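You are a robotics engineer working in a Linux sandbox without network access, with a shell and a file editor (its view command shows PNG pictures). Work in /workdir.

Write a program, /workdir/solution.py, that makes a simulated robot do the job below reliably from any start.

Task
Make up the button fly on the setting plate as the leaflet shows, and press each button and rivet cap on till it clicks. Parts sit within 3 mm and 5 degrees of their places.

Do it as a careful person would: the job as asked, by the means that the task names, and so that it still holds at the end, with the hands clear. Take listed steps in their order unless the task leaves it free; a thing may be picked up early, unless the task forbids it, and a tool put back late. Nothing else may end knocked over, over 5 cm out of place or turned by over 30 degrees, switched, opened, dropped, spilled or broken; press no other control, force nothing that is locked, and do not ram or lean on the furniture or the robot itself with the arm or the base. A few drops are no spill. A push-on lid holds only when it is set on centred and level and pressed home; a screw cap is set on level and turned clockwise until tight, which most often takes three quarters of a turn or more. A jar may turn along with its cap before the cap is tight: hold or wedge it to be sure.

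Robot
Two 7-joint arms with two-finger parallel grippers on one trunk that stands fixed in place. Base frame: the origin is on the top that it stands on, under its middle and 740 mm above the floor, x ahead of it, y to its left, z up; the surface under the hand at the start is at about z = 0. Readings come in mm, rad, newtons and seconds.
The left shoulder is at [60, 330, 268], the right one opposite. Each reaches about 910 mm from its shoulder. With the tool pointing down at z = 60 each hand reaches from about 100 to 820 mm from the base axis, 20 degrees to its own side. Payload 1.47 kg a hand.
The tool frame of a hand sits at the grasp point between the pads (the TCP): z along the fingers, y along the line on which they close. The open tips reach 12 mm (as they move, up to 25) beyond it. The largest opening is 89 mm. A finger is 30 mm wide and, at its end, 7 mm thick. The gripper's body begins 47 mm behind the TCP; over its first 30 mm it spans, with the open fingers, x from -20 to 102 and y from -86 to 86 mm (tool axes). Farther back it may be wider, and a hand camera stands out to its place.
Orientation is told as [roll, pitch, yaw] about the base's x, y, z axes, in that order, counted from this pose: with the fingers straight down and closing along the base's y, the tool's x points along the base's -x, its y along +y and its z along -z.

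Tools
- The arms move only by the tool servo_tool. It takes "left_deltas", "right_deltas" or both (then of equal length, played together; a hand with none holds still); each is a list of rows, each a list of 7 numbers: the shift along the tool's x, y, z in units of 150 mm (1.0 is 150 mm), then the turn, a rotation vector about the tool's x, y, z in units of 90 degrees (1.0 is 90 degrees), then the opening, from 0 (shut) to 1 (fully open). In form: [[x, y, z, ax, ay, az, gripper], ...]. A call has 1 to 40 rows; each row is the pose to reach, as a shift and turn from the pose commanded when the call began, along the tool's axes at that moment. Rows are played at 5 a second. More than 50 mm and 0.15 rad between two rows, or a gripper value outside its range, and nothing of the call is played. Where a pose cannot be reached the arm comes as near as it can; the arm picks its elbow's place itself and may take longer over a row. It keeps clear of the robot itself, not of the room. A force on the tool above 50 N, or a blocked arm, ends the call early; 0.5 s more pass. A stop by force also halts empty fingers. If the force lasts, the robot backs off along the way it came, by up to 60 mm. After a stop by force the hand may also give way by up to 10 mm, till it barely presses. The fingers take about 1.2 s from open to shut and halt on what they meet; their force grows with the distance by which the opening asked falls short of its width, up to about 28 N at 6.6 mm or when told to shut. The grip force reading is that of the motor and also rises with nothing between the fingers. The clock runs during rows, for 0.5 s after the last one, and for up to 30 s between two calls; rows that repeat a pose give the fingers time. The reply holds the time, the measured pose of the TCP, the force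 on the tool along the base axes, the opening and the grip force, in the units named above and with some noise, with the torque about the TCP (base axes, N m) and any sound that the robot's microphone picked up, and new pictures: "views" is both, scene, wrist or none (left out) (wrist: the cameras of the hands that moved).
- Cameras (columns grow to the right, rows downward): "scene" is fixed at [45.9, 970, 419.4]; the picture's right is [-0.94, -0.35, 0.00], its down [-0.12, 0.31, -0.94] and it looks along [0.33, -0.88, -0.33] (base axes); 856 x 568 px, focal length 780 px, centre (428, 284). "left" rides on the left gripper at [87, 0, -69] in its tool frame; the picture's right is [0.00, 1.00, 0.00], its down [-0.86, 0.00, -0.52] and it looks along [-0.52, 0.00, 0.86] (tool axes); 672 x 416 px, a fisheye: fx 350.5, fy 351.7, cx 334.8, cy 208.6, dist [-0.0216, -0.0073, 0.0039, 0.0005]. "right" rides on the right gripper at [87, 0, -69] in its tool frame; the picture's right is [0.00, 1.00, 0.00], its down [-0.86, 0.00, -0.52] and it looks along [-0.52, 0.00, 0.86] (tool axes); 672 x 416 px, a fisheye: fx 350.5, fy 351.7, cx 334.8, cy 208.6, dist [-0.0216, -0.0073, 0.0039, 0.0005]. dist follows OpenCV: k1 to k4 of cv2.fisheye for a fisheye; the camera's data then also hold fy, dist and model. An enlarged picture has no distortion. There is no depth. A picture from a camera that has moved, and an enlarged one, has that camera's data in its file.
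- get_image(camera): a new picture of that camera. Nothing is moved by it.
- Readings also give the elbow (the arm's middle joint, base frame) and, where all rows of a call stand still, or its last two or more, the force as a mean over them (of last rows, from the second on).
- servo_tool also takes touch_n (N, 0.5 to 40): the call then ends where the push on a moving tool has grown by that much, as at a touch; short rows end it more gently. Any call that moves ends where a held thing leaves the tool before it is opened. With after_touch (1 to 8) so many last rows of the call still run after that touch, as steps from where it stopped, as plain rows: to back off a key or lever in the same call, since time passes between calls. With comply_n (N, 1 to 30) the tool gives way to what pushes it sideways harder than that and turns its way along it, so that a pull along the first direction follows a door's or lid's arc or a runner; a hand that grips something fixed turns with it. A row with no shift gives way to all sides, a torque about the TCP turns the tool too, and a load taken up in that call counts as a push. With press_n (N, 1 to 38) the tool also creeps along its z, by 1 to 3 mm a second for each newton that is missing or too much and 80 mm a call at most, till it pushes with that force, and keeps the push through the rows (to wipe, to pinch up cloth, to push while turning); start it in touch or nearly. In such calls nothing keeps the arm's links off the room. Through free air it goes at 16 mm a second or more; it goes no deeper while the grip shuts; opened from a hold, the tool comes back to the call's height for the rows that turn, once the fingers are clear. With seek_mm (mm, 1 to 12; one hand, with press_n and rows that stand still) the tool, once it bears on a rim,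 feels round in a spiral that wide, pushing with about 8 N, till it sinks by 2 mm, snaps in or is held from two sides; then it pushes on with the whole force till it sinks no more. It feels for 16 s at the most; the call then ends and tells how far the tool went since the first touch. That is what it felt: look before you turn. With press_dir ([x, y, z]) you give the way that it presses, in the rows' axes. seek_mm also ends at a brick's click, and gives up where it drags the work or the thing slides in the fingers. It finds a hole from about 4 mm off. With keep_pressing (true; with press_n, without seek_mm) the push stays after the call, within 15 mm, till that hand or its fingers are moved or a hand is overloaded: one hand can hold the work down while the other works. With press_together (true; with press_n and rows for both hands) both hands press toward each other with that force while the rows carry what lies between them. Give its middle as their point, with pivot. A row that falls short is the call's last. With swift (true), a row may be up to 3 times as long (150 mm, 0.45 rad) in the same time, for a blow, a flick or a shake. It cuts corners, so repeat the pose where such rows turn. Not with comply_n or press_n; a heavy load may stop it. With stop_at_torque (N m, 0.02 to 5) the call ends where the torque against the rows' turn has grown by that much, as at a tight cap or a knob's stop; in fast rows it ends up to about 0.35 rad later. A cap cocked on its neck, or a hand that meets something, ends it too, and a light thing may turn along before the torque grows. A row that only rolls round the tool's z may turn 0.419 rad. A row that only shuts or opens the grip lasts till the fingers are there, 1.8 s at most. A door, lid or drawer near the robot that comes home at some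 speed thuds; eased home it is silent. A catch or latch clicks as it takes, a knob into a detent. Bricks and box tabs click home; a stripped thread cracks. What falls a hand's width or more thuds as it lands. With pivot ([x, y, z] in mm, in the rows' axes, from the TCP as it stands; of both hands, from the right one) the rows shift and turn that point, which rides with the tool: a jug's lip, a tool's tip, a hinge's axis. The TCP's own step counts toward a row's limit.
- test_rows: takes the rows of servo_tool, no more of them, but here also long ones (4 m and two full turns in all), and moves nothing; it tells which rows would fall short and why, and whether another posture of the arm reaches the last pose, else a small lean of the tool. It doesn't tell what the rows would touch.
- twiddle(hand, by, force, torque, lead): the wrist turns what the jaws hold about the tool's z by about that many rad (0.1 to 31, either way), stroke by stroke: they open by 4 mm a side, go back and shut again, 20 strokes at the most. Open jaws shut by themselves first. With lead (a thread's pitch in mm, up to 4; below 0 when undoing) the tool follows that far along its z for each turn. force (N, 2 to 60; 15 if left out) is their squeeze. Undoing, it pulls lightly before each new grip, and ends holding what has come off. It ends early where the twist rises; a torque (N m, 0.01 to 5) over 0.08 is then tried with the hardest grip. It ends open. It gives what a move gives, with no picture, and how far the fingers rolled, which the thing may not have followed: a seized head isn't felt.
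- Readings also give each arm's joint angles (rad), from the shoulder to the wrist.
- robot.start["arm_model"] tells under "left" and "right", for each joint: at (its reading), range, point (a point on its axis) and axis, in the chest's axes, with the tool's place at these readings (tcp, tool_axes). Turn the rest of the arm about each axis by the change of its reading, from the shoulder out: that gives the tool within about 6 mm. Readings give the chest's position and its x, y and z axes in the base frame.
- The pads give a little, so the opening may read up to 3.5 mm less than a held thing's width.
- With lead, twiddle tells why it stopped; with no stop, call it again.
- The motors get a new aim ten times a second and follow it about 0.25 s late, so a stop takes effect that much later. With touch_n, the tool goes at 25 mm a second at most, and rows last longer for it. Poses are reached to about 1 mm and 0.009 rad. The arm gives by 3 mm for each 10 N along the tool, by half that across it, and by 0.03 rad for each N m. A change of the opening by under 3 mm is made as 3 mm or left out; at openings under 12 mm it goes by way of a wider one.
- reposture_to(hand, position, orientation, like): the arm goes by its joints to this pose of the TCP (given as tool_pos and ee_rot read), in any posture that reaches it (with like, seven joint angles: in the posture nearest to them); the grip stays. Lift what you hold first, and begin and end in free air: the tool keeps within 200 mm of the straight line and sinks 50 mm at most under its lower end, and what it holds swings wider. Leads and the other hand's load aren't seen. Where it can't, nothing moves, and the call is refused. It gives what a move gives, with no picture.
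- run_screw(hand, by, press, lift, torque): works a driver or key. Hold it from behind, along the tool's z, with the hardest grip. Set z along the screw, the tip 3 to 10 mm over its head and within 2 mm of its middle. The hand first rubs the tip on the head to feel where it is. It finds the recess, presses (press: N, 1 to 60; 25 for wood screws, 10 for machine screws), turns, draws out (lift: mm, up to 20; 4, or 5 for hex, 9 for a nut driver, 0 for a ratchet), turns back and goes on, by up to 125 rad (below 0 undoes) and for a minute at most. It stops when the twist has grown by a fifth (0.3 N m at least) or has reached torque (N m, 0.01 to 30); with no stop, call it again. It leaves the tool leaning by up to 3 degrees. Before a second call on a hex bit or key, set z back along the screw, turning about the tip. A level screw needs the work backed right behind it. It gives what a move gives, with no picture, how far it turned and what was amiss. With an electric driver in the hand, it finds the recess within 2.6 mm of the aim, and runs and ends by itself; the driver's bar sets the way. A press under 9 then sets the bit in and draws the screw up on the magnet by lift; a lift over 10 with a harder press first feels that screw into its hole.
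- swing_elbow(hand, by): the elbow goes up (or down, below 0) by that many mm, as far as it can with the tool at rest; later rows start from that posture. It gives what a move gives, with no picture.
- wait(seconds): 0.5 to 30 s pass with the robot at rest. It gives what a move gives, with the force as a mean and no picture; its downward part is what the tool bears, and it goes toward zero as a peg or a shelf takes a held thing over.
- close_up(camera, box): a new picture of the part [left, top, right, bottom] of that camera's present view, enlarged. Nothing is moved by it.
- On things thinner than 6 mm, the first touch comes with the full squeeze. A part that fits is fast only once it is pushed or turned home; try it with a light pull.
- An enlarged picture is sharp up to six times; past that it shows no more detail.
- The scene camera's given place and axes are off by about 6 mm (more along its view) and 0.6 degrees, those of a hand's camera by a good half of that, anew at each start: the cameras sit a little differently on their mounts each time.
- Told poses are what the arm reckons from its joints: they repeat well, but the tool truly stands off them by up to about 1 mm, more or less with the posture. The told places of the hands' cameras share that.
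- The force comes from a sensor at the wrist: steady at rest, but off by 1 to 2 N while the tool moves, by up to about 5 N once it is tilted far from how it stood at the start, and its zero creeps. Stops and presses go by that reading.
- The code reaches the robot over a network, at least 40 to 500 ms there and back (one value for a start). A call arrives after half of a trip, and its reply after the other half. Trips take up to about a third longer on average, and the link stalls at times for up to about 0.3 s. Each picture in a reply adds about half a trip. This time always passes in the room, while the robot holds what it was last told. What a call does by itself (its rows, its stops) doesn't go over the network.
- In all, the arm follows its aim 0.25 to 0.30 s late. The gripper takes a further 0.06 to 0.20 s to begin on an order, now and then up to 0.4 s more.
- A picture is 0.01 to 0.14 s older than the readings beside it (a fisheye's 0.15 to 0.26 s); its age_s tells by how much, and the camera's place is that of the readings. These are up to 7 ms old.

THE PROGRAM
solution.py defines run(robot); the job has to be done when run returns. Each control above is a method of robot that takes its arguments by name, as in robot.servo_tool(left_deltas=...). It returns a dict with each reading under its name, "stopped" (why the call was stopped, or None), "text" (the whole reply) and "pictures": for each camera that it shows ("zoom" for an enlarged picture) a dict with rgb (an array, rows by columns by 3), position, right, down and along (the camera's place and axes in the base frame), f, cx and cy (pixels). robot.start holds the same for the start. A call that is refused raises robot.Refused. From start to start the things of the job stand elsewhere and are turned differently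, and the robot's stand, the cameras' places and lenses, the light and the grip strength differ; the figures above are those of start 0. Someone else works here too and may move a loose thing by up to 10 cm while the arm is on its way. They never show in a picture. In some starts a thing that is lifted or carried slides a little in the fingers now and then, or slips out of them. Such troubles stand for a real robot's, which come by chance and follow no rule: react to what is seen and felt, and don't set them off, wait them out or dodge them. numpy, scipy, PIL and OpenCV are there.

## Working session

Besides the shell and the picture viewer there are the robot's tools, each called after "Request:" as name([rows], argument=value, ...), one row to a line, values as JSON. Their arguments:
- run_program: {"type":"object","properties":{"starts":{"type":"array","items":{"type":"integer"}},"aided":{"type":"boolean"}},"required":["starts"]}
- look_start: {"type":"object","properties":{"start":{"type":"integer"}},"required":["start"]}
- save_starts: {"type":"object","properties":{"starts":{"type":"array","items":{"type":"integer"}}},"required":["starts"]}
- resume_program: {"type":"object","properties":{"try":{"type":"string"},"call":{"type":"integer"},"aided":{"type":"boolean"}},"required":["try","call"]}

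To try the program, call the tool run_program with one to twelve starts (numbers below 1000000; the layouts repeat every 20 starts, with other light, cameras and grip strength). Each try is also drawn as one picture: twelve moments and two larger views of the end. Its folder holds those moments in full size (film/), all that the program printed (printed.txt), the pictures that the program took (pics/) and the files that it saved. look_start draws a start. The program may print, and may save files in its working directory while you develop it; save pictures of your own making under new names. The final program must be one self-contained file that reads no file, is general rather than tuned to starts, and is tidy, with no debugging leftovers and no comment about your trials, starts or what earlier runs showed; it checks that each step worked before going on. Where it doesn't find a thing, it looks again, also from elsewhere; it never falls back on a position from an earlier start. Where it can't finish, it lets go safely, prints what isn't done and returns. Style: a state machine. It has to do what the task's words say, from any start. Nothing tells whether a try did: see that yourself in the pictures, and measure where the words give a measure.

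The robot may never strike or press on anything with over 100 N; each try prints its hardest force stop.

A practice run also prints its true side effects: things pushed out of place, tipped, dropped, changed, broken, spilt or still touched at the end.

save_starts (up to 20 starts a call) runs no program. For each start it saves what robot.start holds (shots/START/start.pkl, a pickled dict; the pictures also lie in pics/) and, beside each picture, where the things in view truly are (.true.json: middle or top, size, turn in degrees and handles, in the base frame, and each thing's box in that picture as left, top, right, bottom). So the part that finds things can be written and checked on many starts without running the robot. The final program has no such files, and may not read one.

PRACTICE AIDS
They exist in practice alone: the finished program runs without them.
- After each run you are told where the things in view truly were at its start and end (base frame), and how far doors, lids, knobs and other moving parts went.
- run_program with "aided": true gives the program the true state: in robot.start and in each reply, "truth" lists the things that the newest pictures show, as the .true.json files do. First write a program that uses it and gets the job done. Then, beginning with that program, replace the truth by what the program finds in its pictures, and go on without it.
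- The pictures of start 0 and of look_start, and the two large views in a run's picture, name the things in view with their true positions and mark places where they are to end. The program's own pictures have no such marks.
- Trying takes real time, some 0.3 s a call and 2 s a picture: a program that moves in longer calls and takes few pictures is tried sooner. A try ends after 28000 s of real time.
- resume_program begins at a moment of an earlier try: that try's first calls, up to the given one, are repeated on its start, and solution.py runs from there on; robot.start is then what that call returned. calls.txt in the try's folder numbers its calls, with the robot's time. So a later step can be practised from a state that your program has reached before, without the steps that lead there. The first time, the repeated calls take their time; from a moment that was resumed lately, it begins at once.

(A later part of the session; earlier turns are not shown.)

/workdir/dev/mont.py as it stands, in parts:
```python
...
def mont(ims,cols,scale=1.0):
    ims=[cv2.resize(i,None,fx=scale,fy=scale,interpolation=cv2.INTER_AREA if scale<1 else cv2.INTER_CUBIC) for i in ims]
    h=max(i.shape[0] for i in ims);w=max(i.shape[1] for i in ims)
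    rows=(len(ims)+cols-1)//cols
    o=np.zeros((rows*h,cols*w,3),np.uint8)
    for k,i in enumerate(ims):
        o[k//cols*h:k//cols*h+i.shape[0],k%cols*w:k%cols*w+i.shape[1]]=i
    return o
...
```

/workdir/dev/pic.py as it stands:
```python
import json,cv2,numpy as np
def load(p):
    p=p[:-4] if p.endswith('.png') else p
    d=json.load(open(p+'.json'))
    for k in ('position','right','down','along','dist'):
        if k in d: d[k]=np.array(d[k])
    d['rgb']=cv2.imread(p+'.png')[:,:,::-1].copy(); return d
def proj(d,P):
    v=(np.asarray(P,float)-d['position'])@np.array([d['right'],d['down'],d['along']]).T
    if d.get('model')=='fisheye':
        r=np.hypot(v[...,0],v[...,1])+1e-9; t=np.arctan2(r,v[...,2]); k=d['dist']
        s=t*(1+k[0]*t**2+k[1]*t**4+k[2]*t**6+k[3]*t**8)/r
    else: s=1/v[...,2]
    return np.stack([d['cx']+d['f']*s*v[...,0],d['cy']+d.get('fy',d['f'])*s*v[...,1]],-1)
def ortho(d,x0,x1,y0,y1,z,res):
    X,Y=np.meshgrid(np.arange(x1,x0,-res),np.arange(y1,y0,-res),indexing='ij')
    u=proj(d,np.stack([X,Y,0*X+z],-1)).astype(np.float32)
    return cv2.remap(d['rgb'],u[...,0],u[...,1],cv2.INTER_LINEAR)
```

View /workdir/dev/m1.png

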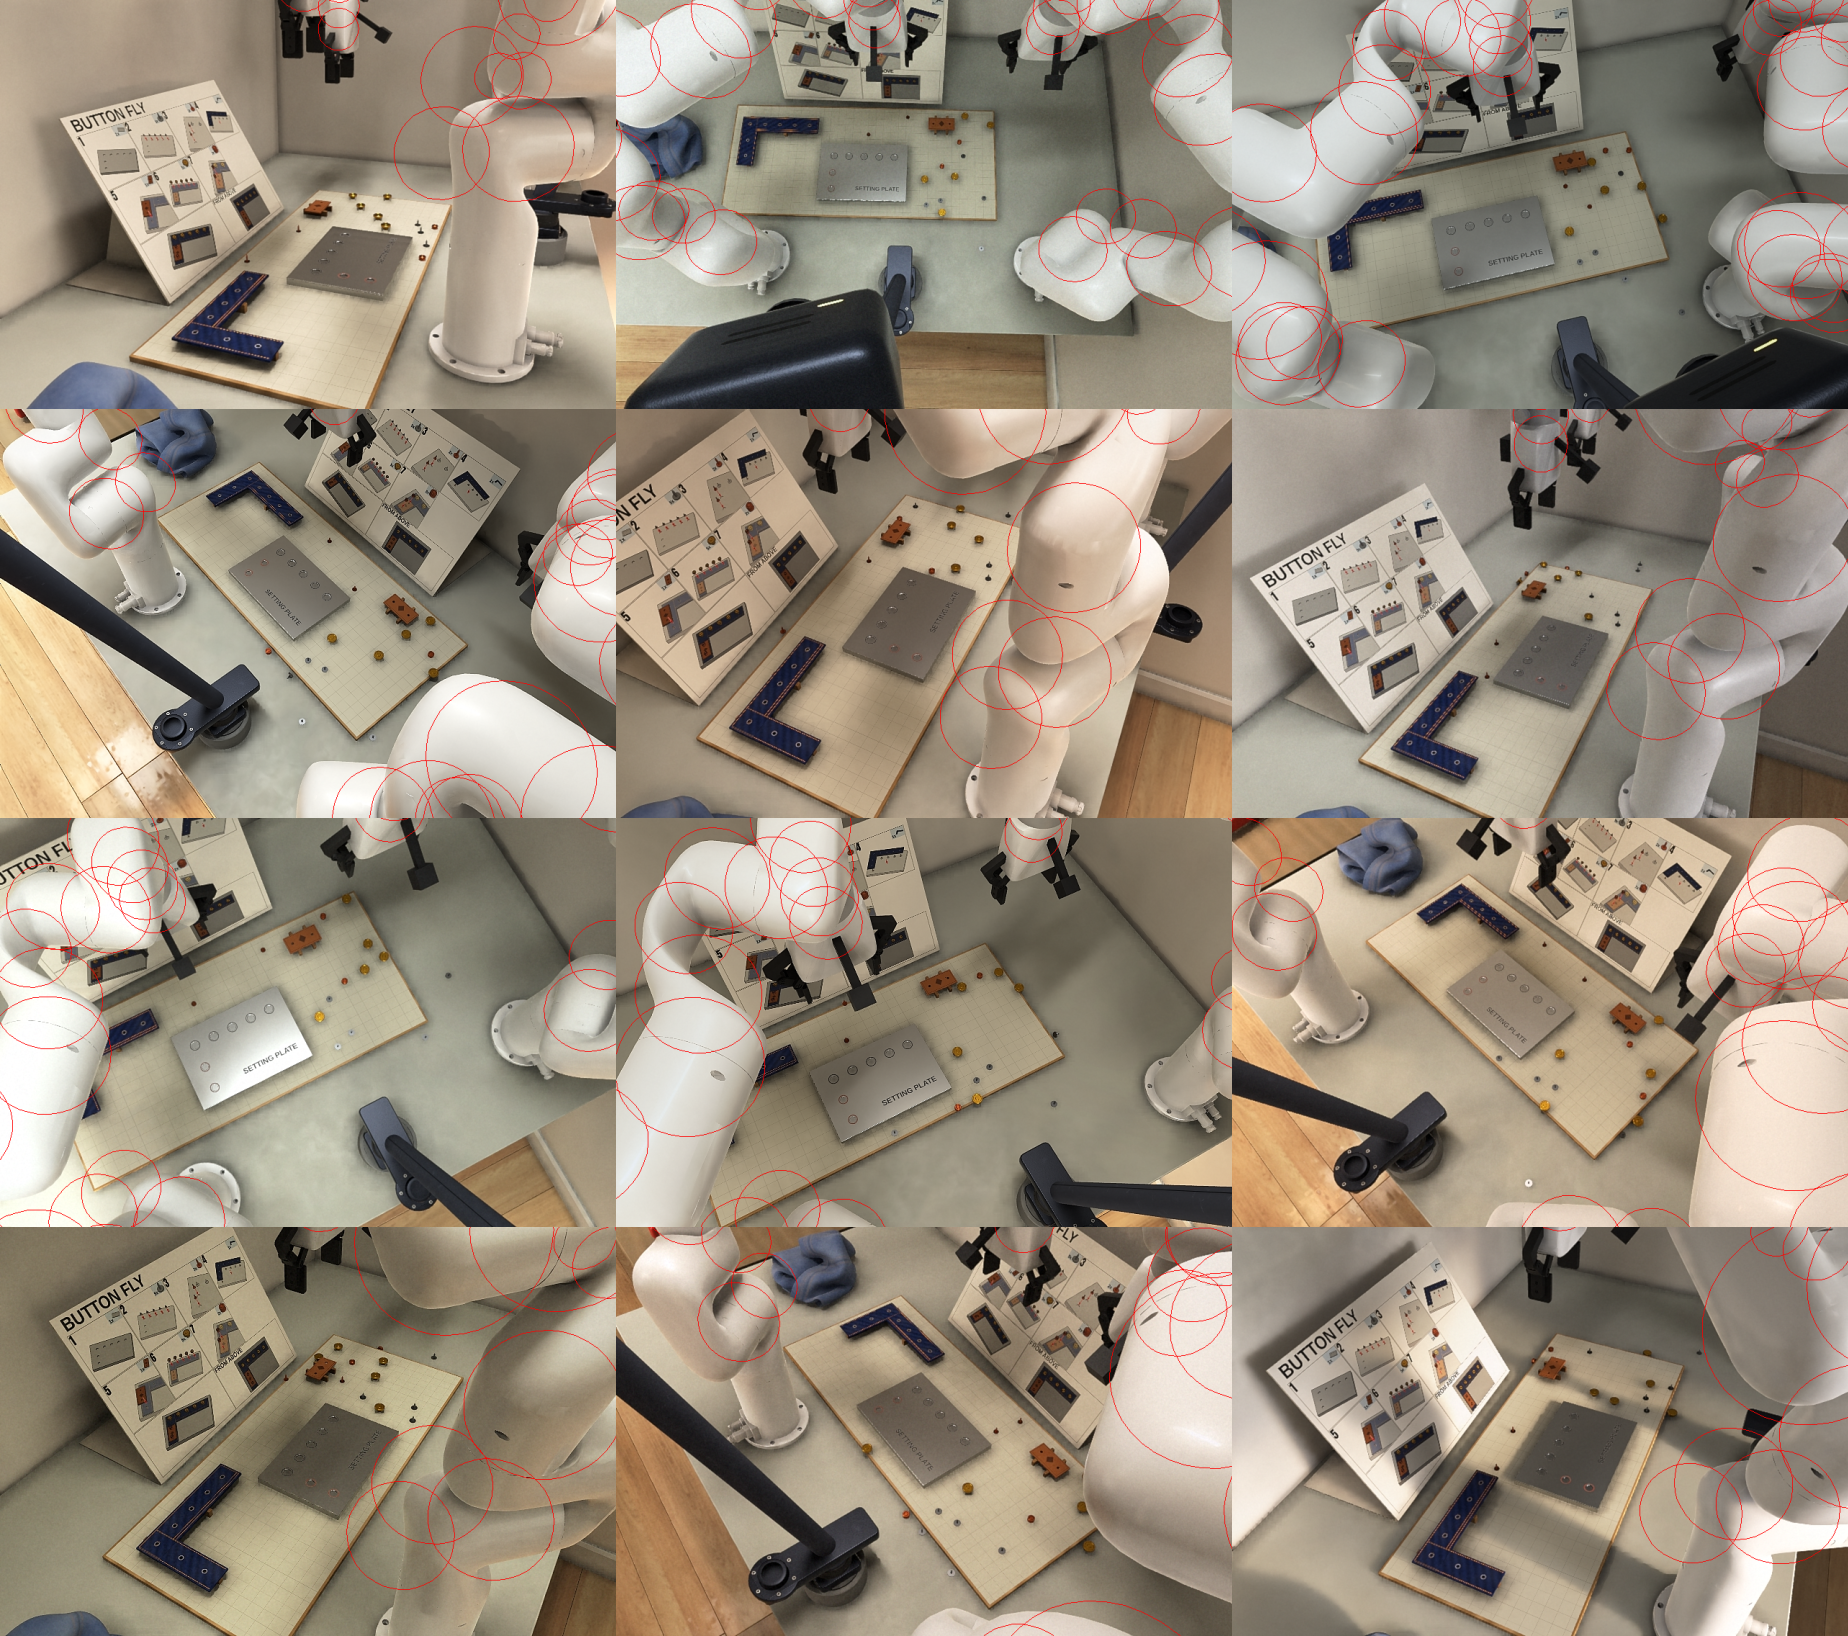

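```bash
cd /workdir
cat > dev/src/00_head.py <<'E'
"""Make up the button fly on the setting plate.

The leaflet's order is: five tacks and two rivet posts into the plate's recesses, the denim over
them, the leather patch over the posts, then five buttons and two caps pressed on till they click.

Everything is found in the hand cameras' pictures by fitting the parts' outlines to edges. A part
that has fallen over is stood up on a free spot first. `Job` is the state machine.
Lengths are in mm, angles in rad, forces in N; poses are 4 x 4 matrices in the base frame.
"""
import functools
import itertools

import cv2
import numpy as np
from scipy.optimize import least_squares
from scipy.spatial.transform import Rotation

UP = np.array([0.0, 0.0, 1.0])
DOWN = np.diag([-1.0, 1.0, -1.0, 1.0])  # the tool with its fingers straight down
DEGREE = np.pi / 180
inverse = np.linalg.inv


class Setback(Exception):
    """A step did not work; the job tidies up, looks again and goes on."""


# --------------------------------------------------------------------------------------------
# Poses
# --------------------------------------------------------------------------------------------

def length(vectors):
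    return np.linalg.norm(vectors, axis=-1)


def unit(vectors):
    return vectors / (length(vectors)[..., None] + 1e-12)


def shift(offsets):
    offsets = np.asarray(offsets, float)
    poses = np.tile(np.eye(4), offsets.shape[:-1] + (1, 1))
    poses[..., :3, 3] = offsets
    return poses


def turn(axis, angles):
    poses = np.tile(np.eye(4), np.shape(angles) + (1, 1))
    i, j = {"x": (1, 2), "y": (2, 0), "z": (0, 1)}[axis]
    poses[..., i, i] = poses[..., j, j] = np.cos(angles)
    poses[..., j, i], poses[..., i, j] = np.sin(angles), -np.sin(angles)
    return poses


def apply(poses, points):
    """The points carried by one pose, or a list of points carried by each of many poses."""
    origin = poses[:3, 3] if poses.ndim == 2 else poses[..., None, :3, 3]
    return np.asarray(points) @ np.swapaxes(poses[..., :3, :3], -1, -2) + origin


def nudged(pose, offset, rotation, pivot):
    """The pose turned about a pivot by a rotation vector, then shifted."""
    motion = np.eye(4)
    motion[:3, :3] = Rotation.from_rotvec(rotation).as_matrix()
    return shift(pivot + offset) @ motion @ shift(-pivot) @ pose


def rotation_between(first, second):
    """The rotation vector, in base axes, that takes the first pose's axes to the second's."""
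    return Rotation.from_matrix(second[:3, :3] @ first[:3, :3].T).as_rotvec()


def along(axis):
    """A pose with this z axis and a level y axis."""
    return turn("z", np.arctan2(axis[1], axis[0])) @ turn("y", np.arccos(np.clip(axis[2], -1, 1)))


def tilt_of(poses):
    return np.arccos(np.clip(poses[..., 2, 2], -1, 1))


def yaw_of(pose):
    return np.arctan2(pose[1, 0], pose[0, 0])


def full_turn(count):
    return np.arange(count) * 2 * np.pi / count


def circle(count):
    angles = full_turn(count)
    return np.stack([np.cos(angles), np.sin(angles), np.zeros(count)], axis=1)


def grid(xs, ys, z=0.0):
    return np.stack(np.broadcast_arrays(np.asarray(xs, float)[:, None], ys, z), axis=-1)


def spread(half, step):
    count = int(round(half / step))
    return np.arange(-count, count + 1) * step


E
cat > dev/src/10_shapes.py <<'E'
# --------------------------------------------------------------------------------------------
# The shapes of the things
# --------------------------------------------------------------------------------------------

class Turned:
    """A small metal part, round about its z axis, with its origin in its underside.

    pieces: convex profiles as (height, radius); marks: circles on its end faces;
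    bands: (height, width) where the fingers can hold it; steady: the tilt from which it still
    falls upright; bite: how far the fingertips go past the first band when it is fitted.
    """

    def __init__(self, name, metal, pieces, marks, bands, steady, bite):
        self.name, self.metal, self.marks, self.bands = name, metal, marks, bands
        self.steady, self.bite = steady, bite
        self.pieces = [np.array(piece, float) for piece in pieces]
        self.height, self.radius = np.vstack(self.pieces).max(axis=0)
        self.middle = UP * self.height / 2
        self.cloud = np.vstack([h * UP + r * circle(24) for h, r in np.vstack(self.pieces)])

    def outline(self, pose, eye):
        """Points, tangents and weights of the edges that show from the eye."""
        sight = unit(apply(inverse(pose), eye) - self.middle)
        points, tangents, weights = self._edges(2 * int(np.arccos(sight[2]) / DEGREE / 2) + 1)
        facing = pose @ turn("z", np.arctan2(sight[1], sight[0]))
        return apply(facing, points), tangents @ facing[:3, :3].T, weights

    @functools.lru_cache(maxsize=None)
    def _edges(self, degrees):
        across, side, sight = turn("y", degrees * DEGREE)[:3, :3].T
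        points, tangents, weights = [], [], []
        for piece in self.pieces:
            cloud = np.vstack([h * UP + r * circle(72) for h, r in piece])
            flat = np.stack([cloud @ across, cloud @ side], axis=1)
            hull = cv2.convexHull(flat.astype(np.float32), returnPoints=False)[:, 0]
            hull = np.append(hull, hull[0])
            run = np.append(0, np.cumsum(length(np.diff(flat[hull], axis=0))))
            stops = np.arange(0.3, run[-1], 0.6)
            points.append(np.stack([np.interp(stops, run, c) for c in cloud[hull].T], axis=1))
            tangents.append(np.diff(cloud[hull], axis=0)[np.searchsorted(run, stops) - 1])
            weights.append(np.ones(len(stops)))
        for h, r in self.marks:
            if np.sign(h - self.height / 2) * sight[2] > 0.3:
                spokes = circle(int(10 * r))
                points.append(h * UP + r * spokes)
                tangents.append(np.cross(UP, spokes))
                weights.append(np.full(len(spokes), 0.5))
        points, tangents, weights = (np.concatenate(a) for a in (points, tangents, weights))
        rays = points[:, None] + np.arange(0.5, 20, 0.5)[:, None] * sight
        shown = np.ones(len(points), bool)
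        for piece in self.pieces:
            radius = np.interp(rays[..., 2], piece[:, 0], piece[:, 1], left=0, right=0)
            shown &= (length(rays[..., :2]) > radius - 0.1).all(axis=1)
        return points[shown], tangents[shown], weights[shown]


class Flat:
    """A flat thing with its origin in its top face.

    corners: its outline, anticlockwise; frame: a closed line printed on it;
    holes, radii: the circles that show round each hole.
    """

    def __init__(self, name, thickness, corners, frame=(), holes=(), radii=(), rimmed=True):
        self.name, self.thickness, self.radii = name, thickness, radii
        self.corners = np.array([(x, y, 0.0) for x, y in corners])
        self.holes = np.array([(x, y, 0.0) for x, y in holes])
        self.cloud = np.vstack([self.corners, self.corners - thickness * UP])
        self.low, self.high = self.cloud.min(axis=0), self.cloud.max(axis=0)
        self.middle = (self.low + self.high) / 2 * (1, 1, 0)
        self.radius = length(self.high - self.middle)
        lines = [self._line(self.corners)] if rimmed else []
        lines += [self._line(np.array([(x, y, 0.0) for x, y in frame]))] if frame else []
        for hole, circles in zip(self.holes, radii):
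            lines += [(hole + r * circle(36), np.cross(UP, circle(36))) for r in circles]
        self.points, self.tangents = (np.vstack(a) for a in zip(*lines))
        self.rim = np.arange(len(lines[0][0]) if rimmed else 0)

    @staticmethod
    def _line(corners):
        sides = np.roll(corners, -1, axis=0) - corners
        counts = np.ceil(100 * length(sides) / length(sides).sum()).astype(int)
        points = [corner + side * (np.arange(count)[:, None] + 0.5) / count
                  for corner, side, count in zip(corners, sides, counts)]
        return np.vstack(points), np.repeat(unit(sides), counts, axis=0)

    def outline(self, pose, eye):
        """Points, tangents and weights of the edges that show from the eye."""
        sight = apply(inverse(pose), eye) - self.points[self.rim]
        facing = self.rim[(np.cross(self.tangents[self.rim], UP) * sight).sum(axis=1) > 0]
        points = np.vstack([self.points, self.points[facing] - self.thickness * UP])
        tangents = np.vstack([self.tangents, self.tangents[facing]])
        return apply(pose, points), tangents @ pose[:3, :3].T, np.ones(len(points))


def oblong(x0, x1, y0, y1):
    return [(x0, y0), (x1, y0), (x1, y1), (x0, y1)]


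TACK = Turned("tack", "steel", [[(0, 6), (1.5, 6)], [(1.5, 1.5), (9.5, 1.5), (12, 0.4)]],
              marks=[], bands=[(6.5, 3), (0.75, 12)], steady=45 * DEGREE, bite=3.0)
POST = Turned("rivet post", "copper", [[(0, 5), (1.5, 5)], [(1.5, 1.5), (11.5, 1.5), (14, 0.4)]],
              marks=[], bands=[(7, 3), (0.75, 10)], steady=35 * DEGREE, bite=3.5)
BUTTON = Turned("button", "brass",
                [[(0, 4.7), (5.5, 4.7)], [(5.5, 4.7), (7.2, 9.5), (10, 9.5), (10.6, 8.6)]],
                marks=[(0, 4.7), (0, 2.6), (10.6, 7.6), (10.6, 2.8)],
                bands=[(8.5, 19), (0.8, 9.4)], steady=18 * DEGREE, bite=4.5)
CAP = Turned("rivet cap", "copper",
             [[(0, 6), (3.25, 5.4)], [(3.25, 5.4), (3.9, 6), (6.4, 6), (7.3, 4.9)]],
             marks=[(0, 6), (0, 2.6), (0, 1.8), (7.3, 4.9), (7.3, 3.9), (7.3, 2.7)],
             bands=[(4.5, 12)], steady=35 * DEGREE, bite=2.7)

ROW = [(0, -38.0 * k) for k in range(5)]
PAIR = [(-45.0, 0), (-87.0, 0)]
RECESS = 2.0
PLATE = Flat("setting plate", 12, oblong(-115, 34, -185, 34), holes=ROW + PAIR,
             radii=[(8.3, 9.5)] * 5 + [(7.3, 8.5)] * 2, rimmed=False)
DENIM = Flat("denim", 4, [(-21, -175), (21, -175), (21, 21), (-112, 21), (-112, -21), (-21, -21)],
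             holes=ROW + PAIR, radii=[(2.8, 3.7)] * 7)
PATCH = Flat("leather patch", 3, oblong(-34, 34, -17, 17), holes=[(-21, 0), (21, 0)],
             radii=[(2.6,)] * 2)
MAT = Flat("mat", 9, oblong(-150, 150, -338, 338), frame=oblong(-147, 147, -335, 335))
LEAFLET = Flat("leaflet", 2, oblong(0, 325, -210, 210), frame=oblong(10, 280, -200, 200))
LEAFLET_SLOPE = 55 * DEGREE
PLATE_TOP = MAT.thickness + PLATE.thickness
SMALL = (TACK, POST, BUTTON, CAP)
PINS = (TACK, POST)


E
cat > dev/src/20_vision.py <<'E'
# --------------------------------------------------------------------------------------------
# Seeing
# --------------------------------------------------------------------------------------------

def pixels_of(lens, rays):
    """Where rays in a camera's own axes (right, down, along) show in its picture."""
    if lens.get("model") == "fisheye":
        off_axis = length(rays[..., :2]) + 1e-9
        angle = np.arctan2(off_axis, rays[..., 2])
        scale = angle * np.polyval(np.append(1, lens["dist"])[::-1], angle ** 2) / off_axis
    else:
        scale = 1 / np.maximum(rays[..., 2], 1e-3)
    focal = (lens["f"], lens.get("fy") or lens["f"])
    return rays[..., :2] * scale[..., None] * focal + (lens["cx"], lens["cy"])


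class View:
    """A picture, the camera's pose, and the solids that may hide things in it.

    Colours are kept as logarithms (brightness, red over green, green over blue), so that
    differences between them do not depend on the light.
    """

    def __init__(self, picture, camera, screens):
        self.lens = {key: picture.get(key) for key in ("model", "dist", "f", "fy", "cx", "cy")}
        self.camera, self.eye, self.screens = camera, camera[:3, 3], screens
        red, green, blue = np.log(np.asarray(picture["rgb"], np.float32) + 14).transpose(2, 0, 1)
        self.colours = np.dstack([(red + green + blue) / 3, red - green, green - blue])

    def pixels(self, points):
        return pixels_of(self.lens, apply(inverse(self.camera), points))

    def grain(self, point):
        """The size of a pixel at this point."""
        return length(point - self.eye) / self.lens["f"]

    def sees(self, points, margin=2):
        pixels = self.pixels(points)
        size = np.array(self.colours.shape[1::-1])
        seen = ((pixels >= margin) & (pixels < size - margin)).all(axis=-1)
        return seen & ~self.screens.hide(self.eye, points)

    def sample(self, points, blur):
        """The colours at a two-dimensional array of points, blurred by so many pixels."""
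        pixels = self.pixels(points).astype(np.float32)
        size = np.array(self.colours.shape[1::-1])
        low = np.clip(pixels.min(axis=(0, 1)) - 3 * blur - 1, 0, size - 2).astype(int)
        high = np.clip(pixels.max(axis=(0, 1)) + 3 * blur + 2, low + 2, size).astype(int)
        crop = cv2.GaussianBlur(self.colours[low[1]:high[1], low[0]:high[0]], (0, 0), blur)
        return cv2.remap(crop, pixels - low.astype(np.float32), None, cv2.INTER_LINEAR,
                         borderMode=cv2.BORDER_REPLICATE)

    def edge_field(self, points):
        """On a square grid of points: how clear an edge is (0 to 1) and, as the complex
        number's angle, twice the angle at which it runs."""
        middle = points.mean(axis=(0, 1))
        stride = length(points[1, 0] - points[0, 0]) / self.grain(middle)
        first, second = np.gradient(self.sample(points, max(0.6, stride / 2)), axis=(0, 1))
        energy = (first ** 2 + second ** 2).sum(axis=2) + (0.03 * min(1, stride)) ** 2
        return (-((first + 1j * second) ** 2).sum(axis=2) / energy).astype(np.complex64)

    def edge_gaps(self, points, normals, window):
        """How far along its normal each point is from an edge nearby, and how sure that is."""
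        grain = self.grain(points.mean(axis=0))
        blur = max(0.7, 0.07 / grain, window / grain / 6)
        step = blur * grain * 0.7
        offsets = spread(3 * window + 2 * step, step)
        colours = self.sample(points[:, None] + offsets[:, None] * normals[:, None], blur)
        slope = length(colours[:, 2:] - colours[:, :-2])
        before, here, after = slope[:, :-2], slope[:, 1:-1], slope[:, 2:]
        bend = np.minimum(before - 2 * here + after, -1e-6)
        gaps = offsets[2:-2] + step * np.clip((before - after) / (2 * bend), -1, 1)
        near = np.exp(-0.5 * (gaps / window) ** 2) * (here > before) * (here >= after)
        votes = (near * here) ** 2
        gap = (votes * gaps).sum(axis=1) / (votes.sum(axis=1) + 1e-12)
        return gap, (near * here ** 2 / (here ** 2 + 0.04 ** 2)).max(axis=1)


def fit(shape, pose, views, slack, capture, axes=np.eye(3)):
    """Draw a shape's outline onto the edges in the views, from up to `capture` mm away.

    slack: how far the pose may be off along and about each of the axes.
    Gives the pose as the last view has it, and for each view the share of the outline found.
    """
    errors = np.zeros(3 + 3 * len(views))  # the pose's, then the place of each earlier view
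    prior = np.diag(np.append(slack, [0.35] * (len(errors) - 6)) ** -2.0)
    scores = np.zeros(len(views))
    for window in np.append(np.geomspace(capture, 0.2, 7), [0.2] * 3):
        pivot = apply(pose, shape.middle)
        matrix, vector = prior.copy(), -prior @ errors
        for k, view in enumerate(views):
            own = slice(6 + 3 * k, 9 + 3 * k)
            offset = np.zeros(3) if k == len(views) - 1 else errors[own]
            points, tangents, weights = shape.outline(pose, view.eye)
            seen = view.sees(points + offset)
            if seen.sum() < 6:
                scores[k] = 0
                continue
            points, weights = points[seen], weights[seen]
            normals = unit(np.cross(points - view.eye, tangents[seen]))
            width = max(window, view.grain(pivot))
            gaps, trust = view.edge_gaps(points + offset, normals, width)
            rows = np.zeros((len(points), len(errors)))
            rows[:, :3], rows[:, 3:6] = normals @ axes, np.cross(points - pivot, normals) @ axes
            if k < len(views) - 1:
                rows[:, own] = normals
            weighted = rows.T * (weights * trust / width ** 2)
            matrix += weighted @ rows
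            vector += weighted @ gaps
            scores[k] = weights @ trust / weights.sum()
        change = np.linalg.solve(matrix, vector)
        errors += change
        pose = nudged(pose, axes @ change[:3], axes @ change[3:6], pivot)
    return pose, scores


def directions(count):
    """So many directions spread evenly over the sphere."""
    z, angle = np.linspace(1, -1, count), np.arange(count) * np.pi * (3 - np.sqrt(5))
    return np.stack([np.sqrt(1 - z ** 2) * np.cos(angle), np.sqrt(1 - z ** 2) * np.sin(angle), z], 1)


def guess_turned(shape, axes, point, views, levels):
    """The likeliest poses of a small part near a point, resting on one of these levels."""
    step, span = 0.5, 28
    ticks = spread(span * step + 12, step)
    fields = []
    for view in views:
        plane = along(unit(view.eye - point))[:3, :2]
        field = view.edge_field(point + grid(ticks, ticks)[..., :2] @ plane.T)
        windows = np.lib.stride_tricks.sliding_window_view(field, (2 * span + 1,) * 2)
        fields.append((view.eye, plane, windows))
    sight = views[-1].eye - point
    around = grid(spread(8, step), spread(8, step)).reshape(-1, 3)
    guesses = []
    for axis in axes:
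        pose = shift(point) @ along(axis) @ shift(-shape.middle)
        lifts = np.array(levels) - apply(pose, shape.cloud)[:, 2].min()
        offsets = np.vstack([around + lift * sight / sight[2] for lift in lifts])
        total = np.zeros(len(offsets))
        for eye, plane, windows in fields:
            points, tangents, weights = shape.outline(pose, eye)
            cells = np.rint((points - point) @ plane / step).astype(int) + len(windows) // 2
            kernel = (unit(tangents @ plane) @ (1, -1j)) ** 2 * weights / weights.sum()
            match = np.tensordot(kernel.astype(np.complex64), windows[tuple(cells.T)], 1).real
            places = np.clip(np.rint(offsets @ plane / step).astype(int), -span, span) + span
            total += match[tuple(places.T)]
        for level in np.split(np.arange(len(offsets)), len(levels)):
            best = level[total[level].argmax()]
            guesses.append((total[best], shift(offsets[best]) @ pose))
    unlike = []
    for _, pose in sorted(guesses, key=lambda guess: -guess[0]):
        if all(pose[:3, 2] @ other[:3, 2] < 0.9 or abs(pose[2, 3] - other[2, 3]) > 6
               for other in unlike):
            unlike.append(pose)
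        if len(unlike) == 5:
            break
    return unlike


def guess_holed(shape, point, half, view):
    """The level pose, at the point's height, in which a flat thing's holes show best."""
    step = 0.7
    points = point + grid(spread(half, step), spread(half, step))
    field = view.edge_field(points)
    spokes = grid(spread(12, step), spread(12, step)) @ (1, 1j, 0)
    ring = sum(np.exp(-((abs(spokes) - radius) / step) ** 2) for radius in shape.radii[0])
    kernel = (-np.exp(2j * np.angle(spokes)) * ring / ring.sum()).astype(np.complex64)
    match = cv2.filter2D(field.real, -1, kernel.real) + cv2.filter2D(field.imag, -1, kernel.imag)
    peaks = match == cv2.dilate(match, np.ones((15, 15)))
    centres = points[peaks][np.argsort(-match[peaks])[:12]]
    poses = (shift(centres)[:, None, None] @ turn("z", full_turn(360))[:, None]
             @ shift(-shape.holes)).reshape(-1, 4, 4)
    cells = np.rint((apply(poses, shape.holes) - points[0, 0])[..., :2] / step).astype(int)
    cells = np.clip(cells, 0, len(points) - 1)
    lenient = match + cv2.dilate(match, np.ones((7, 7)))
    return poses[lenient[cells[..., 0], cells[..., 1]].sum(axis=1).argmax()]


def guess_outline(shape, poses, half, view):
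    """Where a large thing's outline shows best, shifted by up to `half` from one of the poses."""
    step = 2.0
    offsets = grid(spread(half, step), spread(half, step)).reshape(-1, 3)
    guesses = []
    for pose in poses:
        points, tangents, _ = shape.outline(pose, view.eye)
        normals = unit(np.cross(points - view.eye, tangents))
        places = points + offsets[:, None]
        contrast = length(view.sample(places + normals, 1) - view.sample(places - normals, 1))
        match = np.minimum(contrast, 0.2).mean(axis=1)
        guesses.append((match.max(), shift(offsets[match.argmax()]) @ pose))
    return max(guesses, key=lambda guess: guess[0])[1]


E
cat > dev/t_small.py <<'E'
import sys,pickle,time; sys.path.insert(0,'/workdir/dev')
for f in ('00_head','10_shapes','20_vision'): exec(open(f'/workdir/dev/src/{f}.py').read())
from pic import load; from mont import mont
np.set_printoptions(suppress=True,precision=2,linewidth=200)
cal=pickle.load(open('/workdir/dev/cal4.pkl','rb'))
class No:
    def hide(s,e,p): return np.zeros(p.shape[:-1],bool)
def view(path):
    d=load(path); C=np.array([d['right'],d['down'],d['along']]).T; T=np.eye(4); T[:3,3]=d['position']+C@cal[:3]; T[:3,:3]=C@Rotation.from_rotvec(cal[3:6]).as_matrix()
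    v=View(d,T,No()); v.rgb=d['rgb']; return v
def draw(v,shape,pose,size=280):
    im=v.rgb[:,:,::-1].copy(); P,t,w=shape.outline(pose,v.eye)
    for u in v.pixels(P[v.sees(P)]): cv2.circle(im,tuple((u*16).astype(int)),16,(0,255,0),-1,16,4)
    return cv2.getRectSubPix(im,(size,size),tuple(v.pixels(apply(pose,shape.middle))))
if __name__=='__main__':
    out=[]
    for metal,pt,ns,lv in (('copper',(435,-183,6),(58,63),0),('brass',(324,-98,14),(65,68),9),('steel',(326,-147,15),(75,77),9),('copper',(361,-171,13),(79,82),9),('copper',(326,25,16),(86,89),9),('brass',(138,-56,5),(95,97),0)):
      V=[view('/workdir/runs/004_start2/pics/%03d_zoom'%n) for n in ns]
      for vs in (V[:1],V):
        res=[];t=time.time()
        for sh in SMALL:
            if sh.metal!=metal: continue
            for g in guess_turned(sh,directions(250),np.array(pt)+[2.,-2,0],vs,[0,9]):
                p,s=fit(sh,g,vs,[3,3,.5,.3,.3,.3],.6); res.append((s.mean(),sh,p))
        res.sort(key=lambda r:-r[0]); print(pt,len(vs),round(time.time()-t,1),[(round(float(s),2),sh.name,apply(p,sh.middle).round(1).tolist(),int(tilt_of(p)/DEGREE)) for s,sh,p in res[:3]])
        out.append(draw(vs[-1],*res[0][1:]))
    cv2.imwrite('/workdir/dev/m1.png',mont(out,6))
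E
python dev/t_small.py
```

```text
(435, -183, 6) 1 0.9 [(0.91, 'rivet cap', [436.0, -182.0, 6.2], 90), (0.7, 'rivet cap', [430.4, -181.9, 15.3], 91), (0.68, 'rivet cap', [435.9, -182.0, 6.1], 91)]
(435, -183, 6) 2 1.4 [(0.8, 'rivet cap', [435.9, -182.1, 6.2], 90), (0.62, 'rivet cap', [435.8, -182.1, 5.9], 91), (0.44, 'rivet cap', [434.7, -181.2, 6.9], 68)]
(324, -98, 14) 1 0.5 [(0.85, 'button', [324.9, -96.6, 14.8], 1), (0.67, 'button', [327.8, -96.5, 16.0], 62), (0.62, 'button', [330.2, -96.5, 7.1], 12)]
(324, -98, 14) 2 0.9 [(0.81, 'button', [325.0, -96.9, 14.1], 0), (0.46, 'button', [324.9, -98.3, 14.8], 23), (0.45, 'button', [326.4, -97.7, 15.7], 31)]
(326, -147, 15) 1 0.3 [(0.79, 'tack', [327.1, -145.3, 15.3], 1), (0.76, 'tack', [327.4, -145.9, 14.7], 95), (0.64, 'tack', [330.0, -152.4, 6.0], 101)]
(326, -147, 15) 2 0.5 [(0.82, 'tack', [327.3, -145.8, 15.4], 0), (0.53, 'tack', [325.4, -144.9, 16.9], 69), (0.46, 'tack', [336.4, -150.3, 7.9], 73)]
(361, -171, 13) 1 0.6 [(0.64, 'rivet cap', [370.7, -173.7, 5.4], 176), (0.63, 'rivet cap', [361.8, -169.7, 12.3], 179), (0.55, 'rivet cap', [357.9, -167.9, 15.8], 125)]
(361, -171, 13) 2 1.3 [(0.65, 'rivet cap', [362.5, -170.3, 12.0], 2), (0.64, 'rivet cap', [362.4, -170.1, 11.3], 179), (0.47, 'rivet post', [368.5, -173.0, 11.8], 103)]
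(326, 25, 16) 1 0.4 [(0.73, 'rivet post', [333.3, 26.6, 4.9], 126), (0.7, 'rivet post', [330.5, 28.9, 5.9], 140), (0.66, 'rivet post', [327.3, 26.0, 6.3], 169)]
(326, 25, 16) 2 0.6 [(0.83, 'rivet post', [326.9, 26.2, 16.2], 1), (0.53, 'rivet post', [330.7, 17.0, 5.2], 95), (0.46, 'rivet post', [327.7, 19.7, 5.0], 126)]
(138, -56, 5) 1 0.4 [(0.77, 'button', [139.2, -55.0, 5.2], 179), (0.59, 'button', [138.7, -49.8, 13.7], 178), (0.58, 'button', [139.1, -54.3, 6.6], 66)]
(138, -56, 5) 2 0.9 [(0.79, 'button', [139.3, -55.3, 5.5], 179), (0.43, 'button', [138.6, -53.7, 7.9], 68), (0.41, 'button', [139.7, -53.0, 8.4], 155)]
```

View /workdir/dev/m1.png

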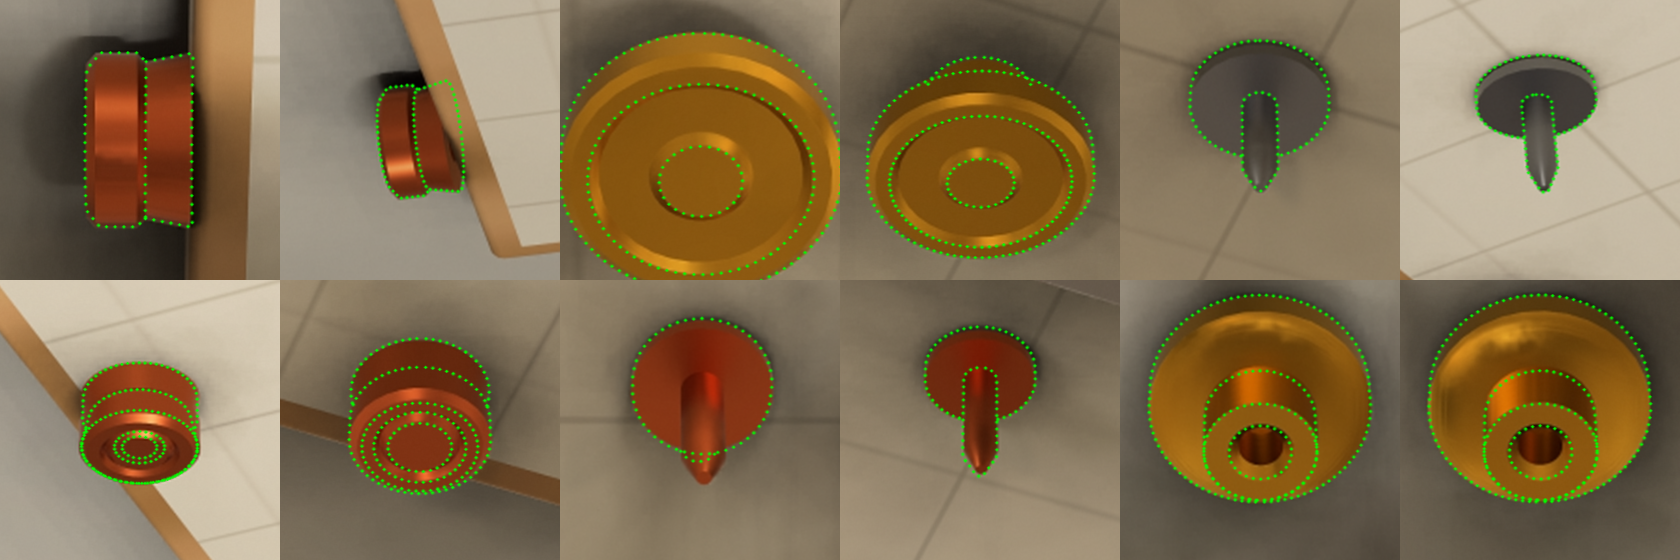

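```bash
cd /workdir && cat > dev/t_prof.py <<'E'
exec(open('/workdir/dev/t_small.py').read().split("if __name__")[0])
def V(*ns,r='004_start2'): return [view('/workdir/runs/%s/pics/%03d_zoom'%(r,n)) for n in ns]
def resid(mk,p,cases):
    pass
def tune(mk,p0,cases,it=6):
    p=np.array(p0,float); poses=[c[0] for c in cases]; views=[c[1] for c in cases]
    poses=[[fit(mk(p),g,[v],[3,3,.01,.003,.003,.01],.8)[0] for v in vs] for g,vs in zip(poses,views)]
    def sc(p):
        sh=mk(p); tot=[]
        for gs,vs in zip(poses,views):
            for g,v in zip(gs,vs):
                P,t,w=sh.outline(g,v.eye); n=unit(np.cross(P-v.eye,t)); tot.append(w@v.edge_gaps(P,n,win)[1]/w.sum())
        return np.mean(tot)
    for k in range(it):
        win=.25 if k<3 else .13
        for i in range(len(p)):
            ds=np.array([-.3,-.15,-.05,0,.05,.15,.3]); s=[sc(p+d*np.eye(len(p))[i])-.004*abs(d) for d in ds]; p[i]+=ds[np.argmax(s)]
        poses=[[fit(mk(p),g,[v],[3,3,.01,.003,.003,.01],.3)[0] for g,v in zip(gs,vs)] for gs,vs in zip(poses,views)]
        print(p,sc(p))
    return [cv2.resize(draw(v,mk(p),g,int(2.8*max(mk(p).radius,5.5)/v.grain(g[:3,3]))),(330,330),interpolation=cv2.INTER_CUBIC) for gs,vs in zip(poses,views) for g,v in zip(gs,vs)]
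out=[]
out+=tune(lambda p:Turned('c','c',[[(0,p[0]),(p[1],p[2])],[(p[1],p[2]),(p[3],p[4]),(p[5],p[4]),(p[6],p[7])]],[(p[6],p[7]),(p[6],p[8]),(p[6],p[9])],0,0,0),[6,3.25,5.4,3.9,6,6.2,7,5,4,2.7],
  [(shift([435.9,-178.5,6])@along(np.array([0,-1,0])),V(58)),(shift([362.3,-170.1,9.2]),V(79,82,84))])
out+=tune(lambda p:Turned('c','c',[[(0,p[0]),(p[1],p[0])],[(p[1],p[0]),(p[2],p[3]),(p[4],p[5]),(p[6],p[5]),(p[7],p[8])]],[(0,p[0]),(0,p[9]),(p[7],p[8]),(p[7],p[10]),(p[12],p[11])],0,0,0),[4.7,5.5,6.4,8.3,7.4,9.5,10,10.6,8.6,2.6,7.6,2.8,10.5],
  [(shift([325,-96.9,9.2]),V(65,68,70)),(shift([139.3,-55.3,10.7])@along(-UP),V(95,97,100))])
pin=lambda p:Turned('c','c',[[(0,p[0]),(p[1],p[0])],[(p[1],p[2]),(p[3],p[2]),(p[4],p[5])]],[],0,0,0)
out+=tune(pin,[6,1.5,1.5,9.5,12,.4],[(shift([327.3,-145.8,9.2]),V(72,75,77))])
out+=tune(pin,[5,1.5,1.5,11.5,14,.4],[(shift([326.9,26.2,9.2]),V(86,89))])
cv2.imwrite('/workdir/dev/m1.png',mont(out,5))
E
python dev/t_prof.py
```

```text
[5.95 2.95 5.45 3.9  6.   6.15 7.   5.15 3.95 2.75] 0.8099903516691025
[5.9  2.95 5.45 3.9  6.   6.15 7.   5.2  3.95 2.75] 0.8176284314379607
[5.85 2.95 5.45 3.95 6.   6.1  7.   5.25 3.95 2.8 ] 0.8231084179531993
[5.85 2.95 5.5  3.65 6.   6.15 7.   5.25 3.95 2.8 ] 0.7584070783796361
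[5.85 2.95 5.55 3.35 6.   6.15 7.   5.25 3.95 2.8 ] 0.765826967886067
[5.85 3.   5.6  3.4  6.   6.15 7.   5.25 3.95 2.8 ] 0.7734285724365801
[ 4.75  5.8   6.1   8.3   7.35  9.45 10.   10.6   8.75  2.65  7.45  2.8  10.2 ] 0.8382167121916123
[ 4.8   5.85  6.1   8.3   7.2   9.45  9.95 10.65  8.75  2.7   7.45  2.8  10.2 ] 0.849032611716698
[ 4.8   5.85  6.1   8.3   7.2   9.45  9.95 10.65  8.75  2.7   7.45  2.8  10.2 ] 0.8490369757370199
[ 4.8   5.9   6.05  8.3   7.2   9.45  9.95 10.65  8.75  2.7   7.45  2.8  10.2 ] 0.7756444415432929
[ 4.8   5.9   6.05  8.3   7.2   9.45  9.95 10.65  8.75  2.7   7.45  2.8  10.2 ] 0.7771908144847083
[ 4.8   5.9   6.05  8.3   7.2   9.45  9.95 10.65  8.75  2.75  7.45  2.8  10.2 ] 0.7775611816292339
[ 6.05  1.55  1.45  9.5  11.95  0.4 ] 0.854954109769118
[ 6.05  1.55  1.45  9.5  11.95  0.4 ] 0.853973982828767
[ 6.05  1.55  1.45  9.5  11.95  0.4 ] 0.8536985207292552
[ 6.05  1.55  1.5   9.35 11.9   0.4 ] 0.8140785220598022
[ 6.05  1.55  1.5   9.35 11.9   0.4 ] 0.814554232677236
[ 6.05  1.55  1.5   9.3  11.9   0.45] 0.8148142292342216
[ 4.95  1.5   1.45 11.2  13.7   0.1 ] 0.8986581935540825
[ 4.95  1.5   1.45 10.9  13.75  0.1 ] 0.9089418756565681
[ 4.95  1.5   1.5  10.6  13.75  0.15] 0.9169989361233777
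[ 4.95  1.45  1.5  10.45 13.9   0.15] 0.8707430797192655
[ 4.95  1.45  1.5  10.3  13.95  0.15] 0.8727569747933659
[ 4.95  1.45  1.5  10.3  13.95  0.15] 0.8755310294476364
```

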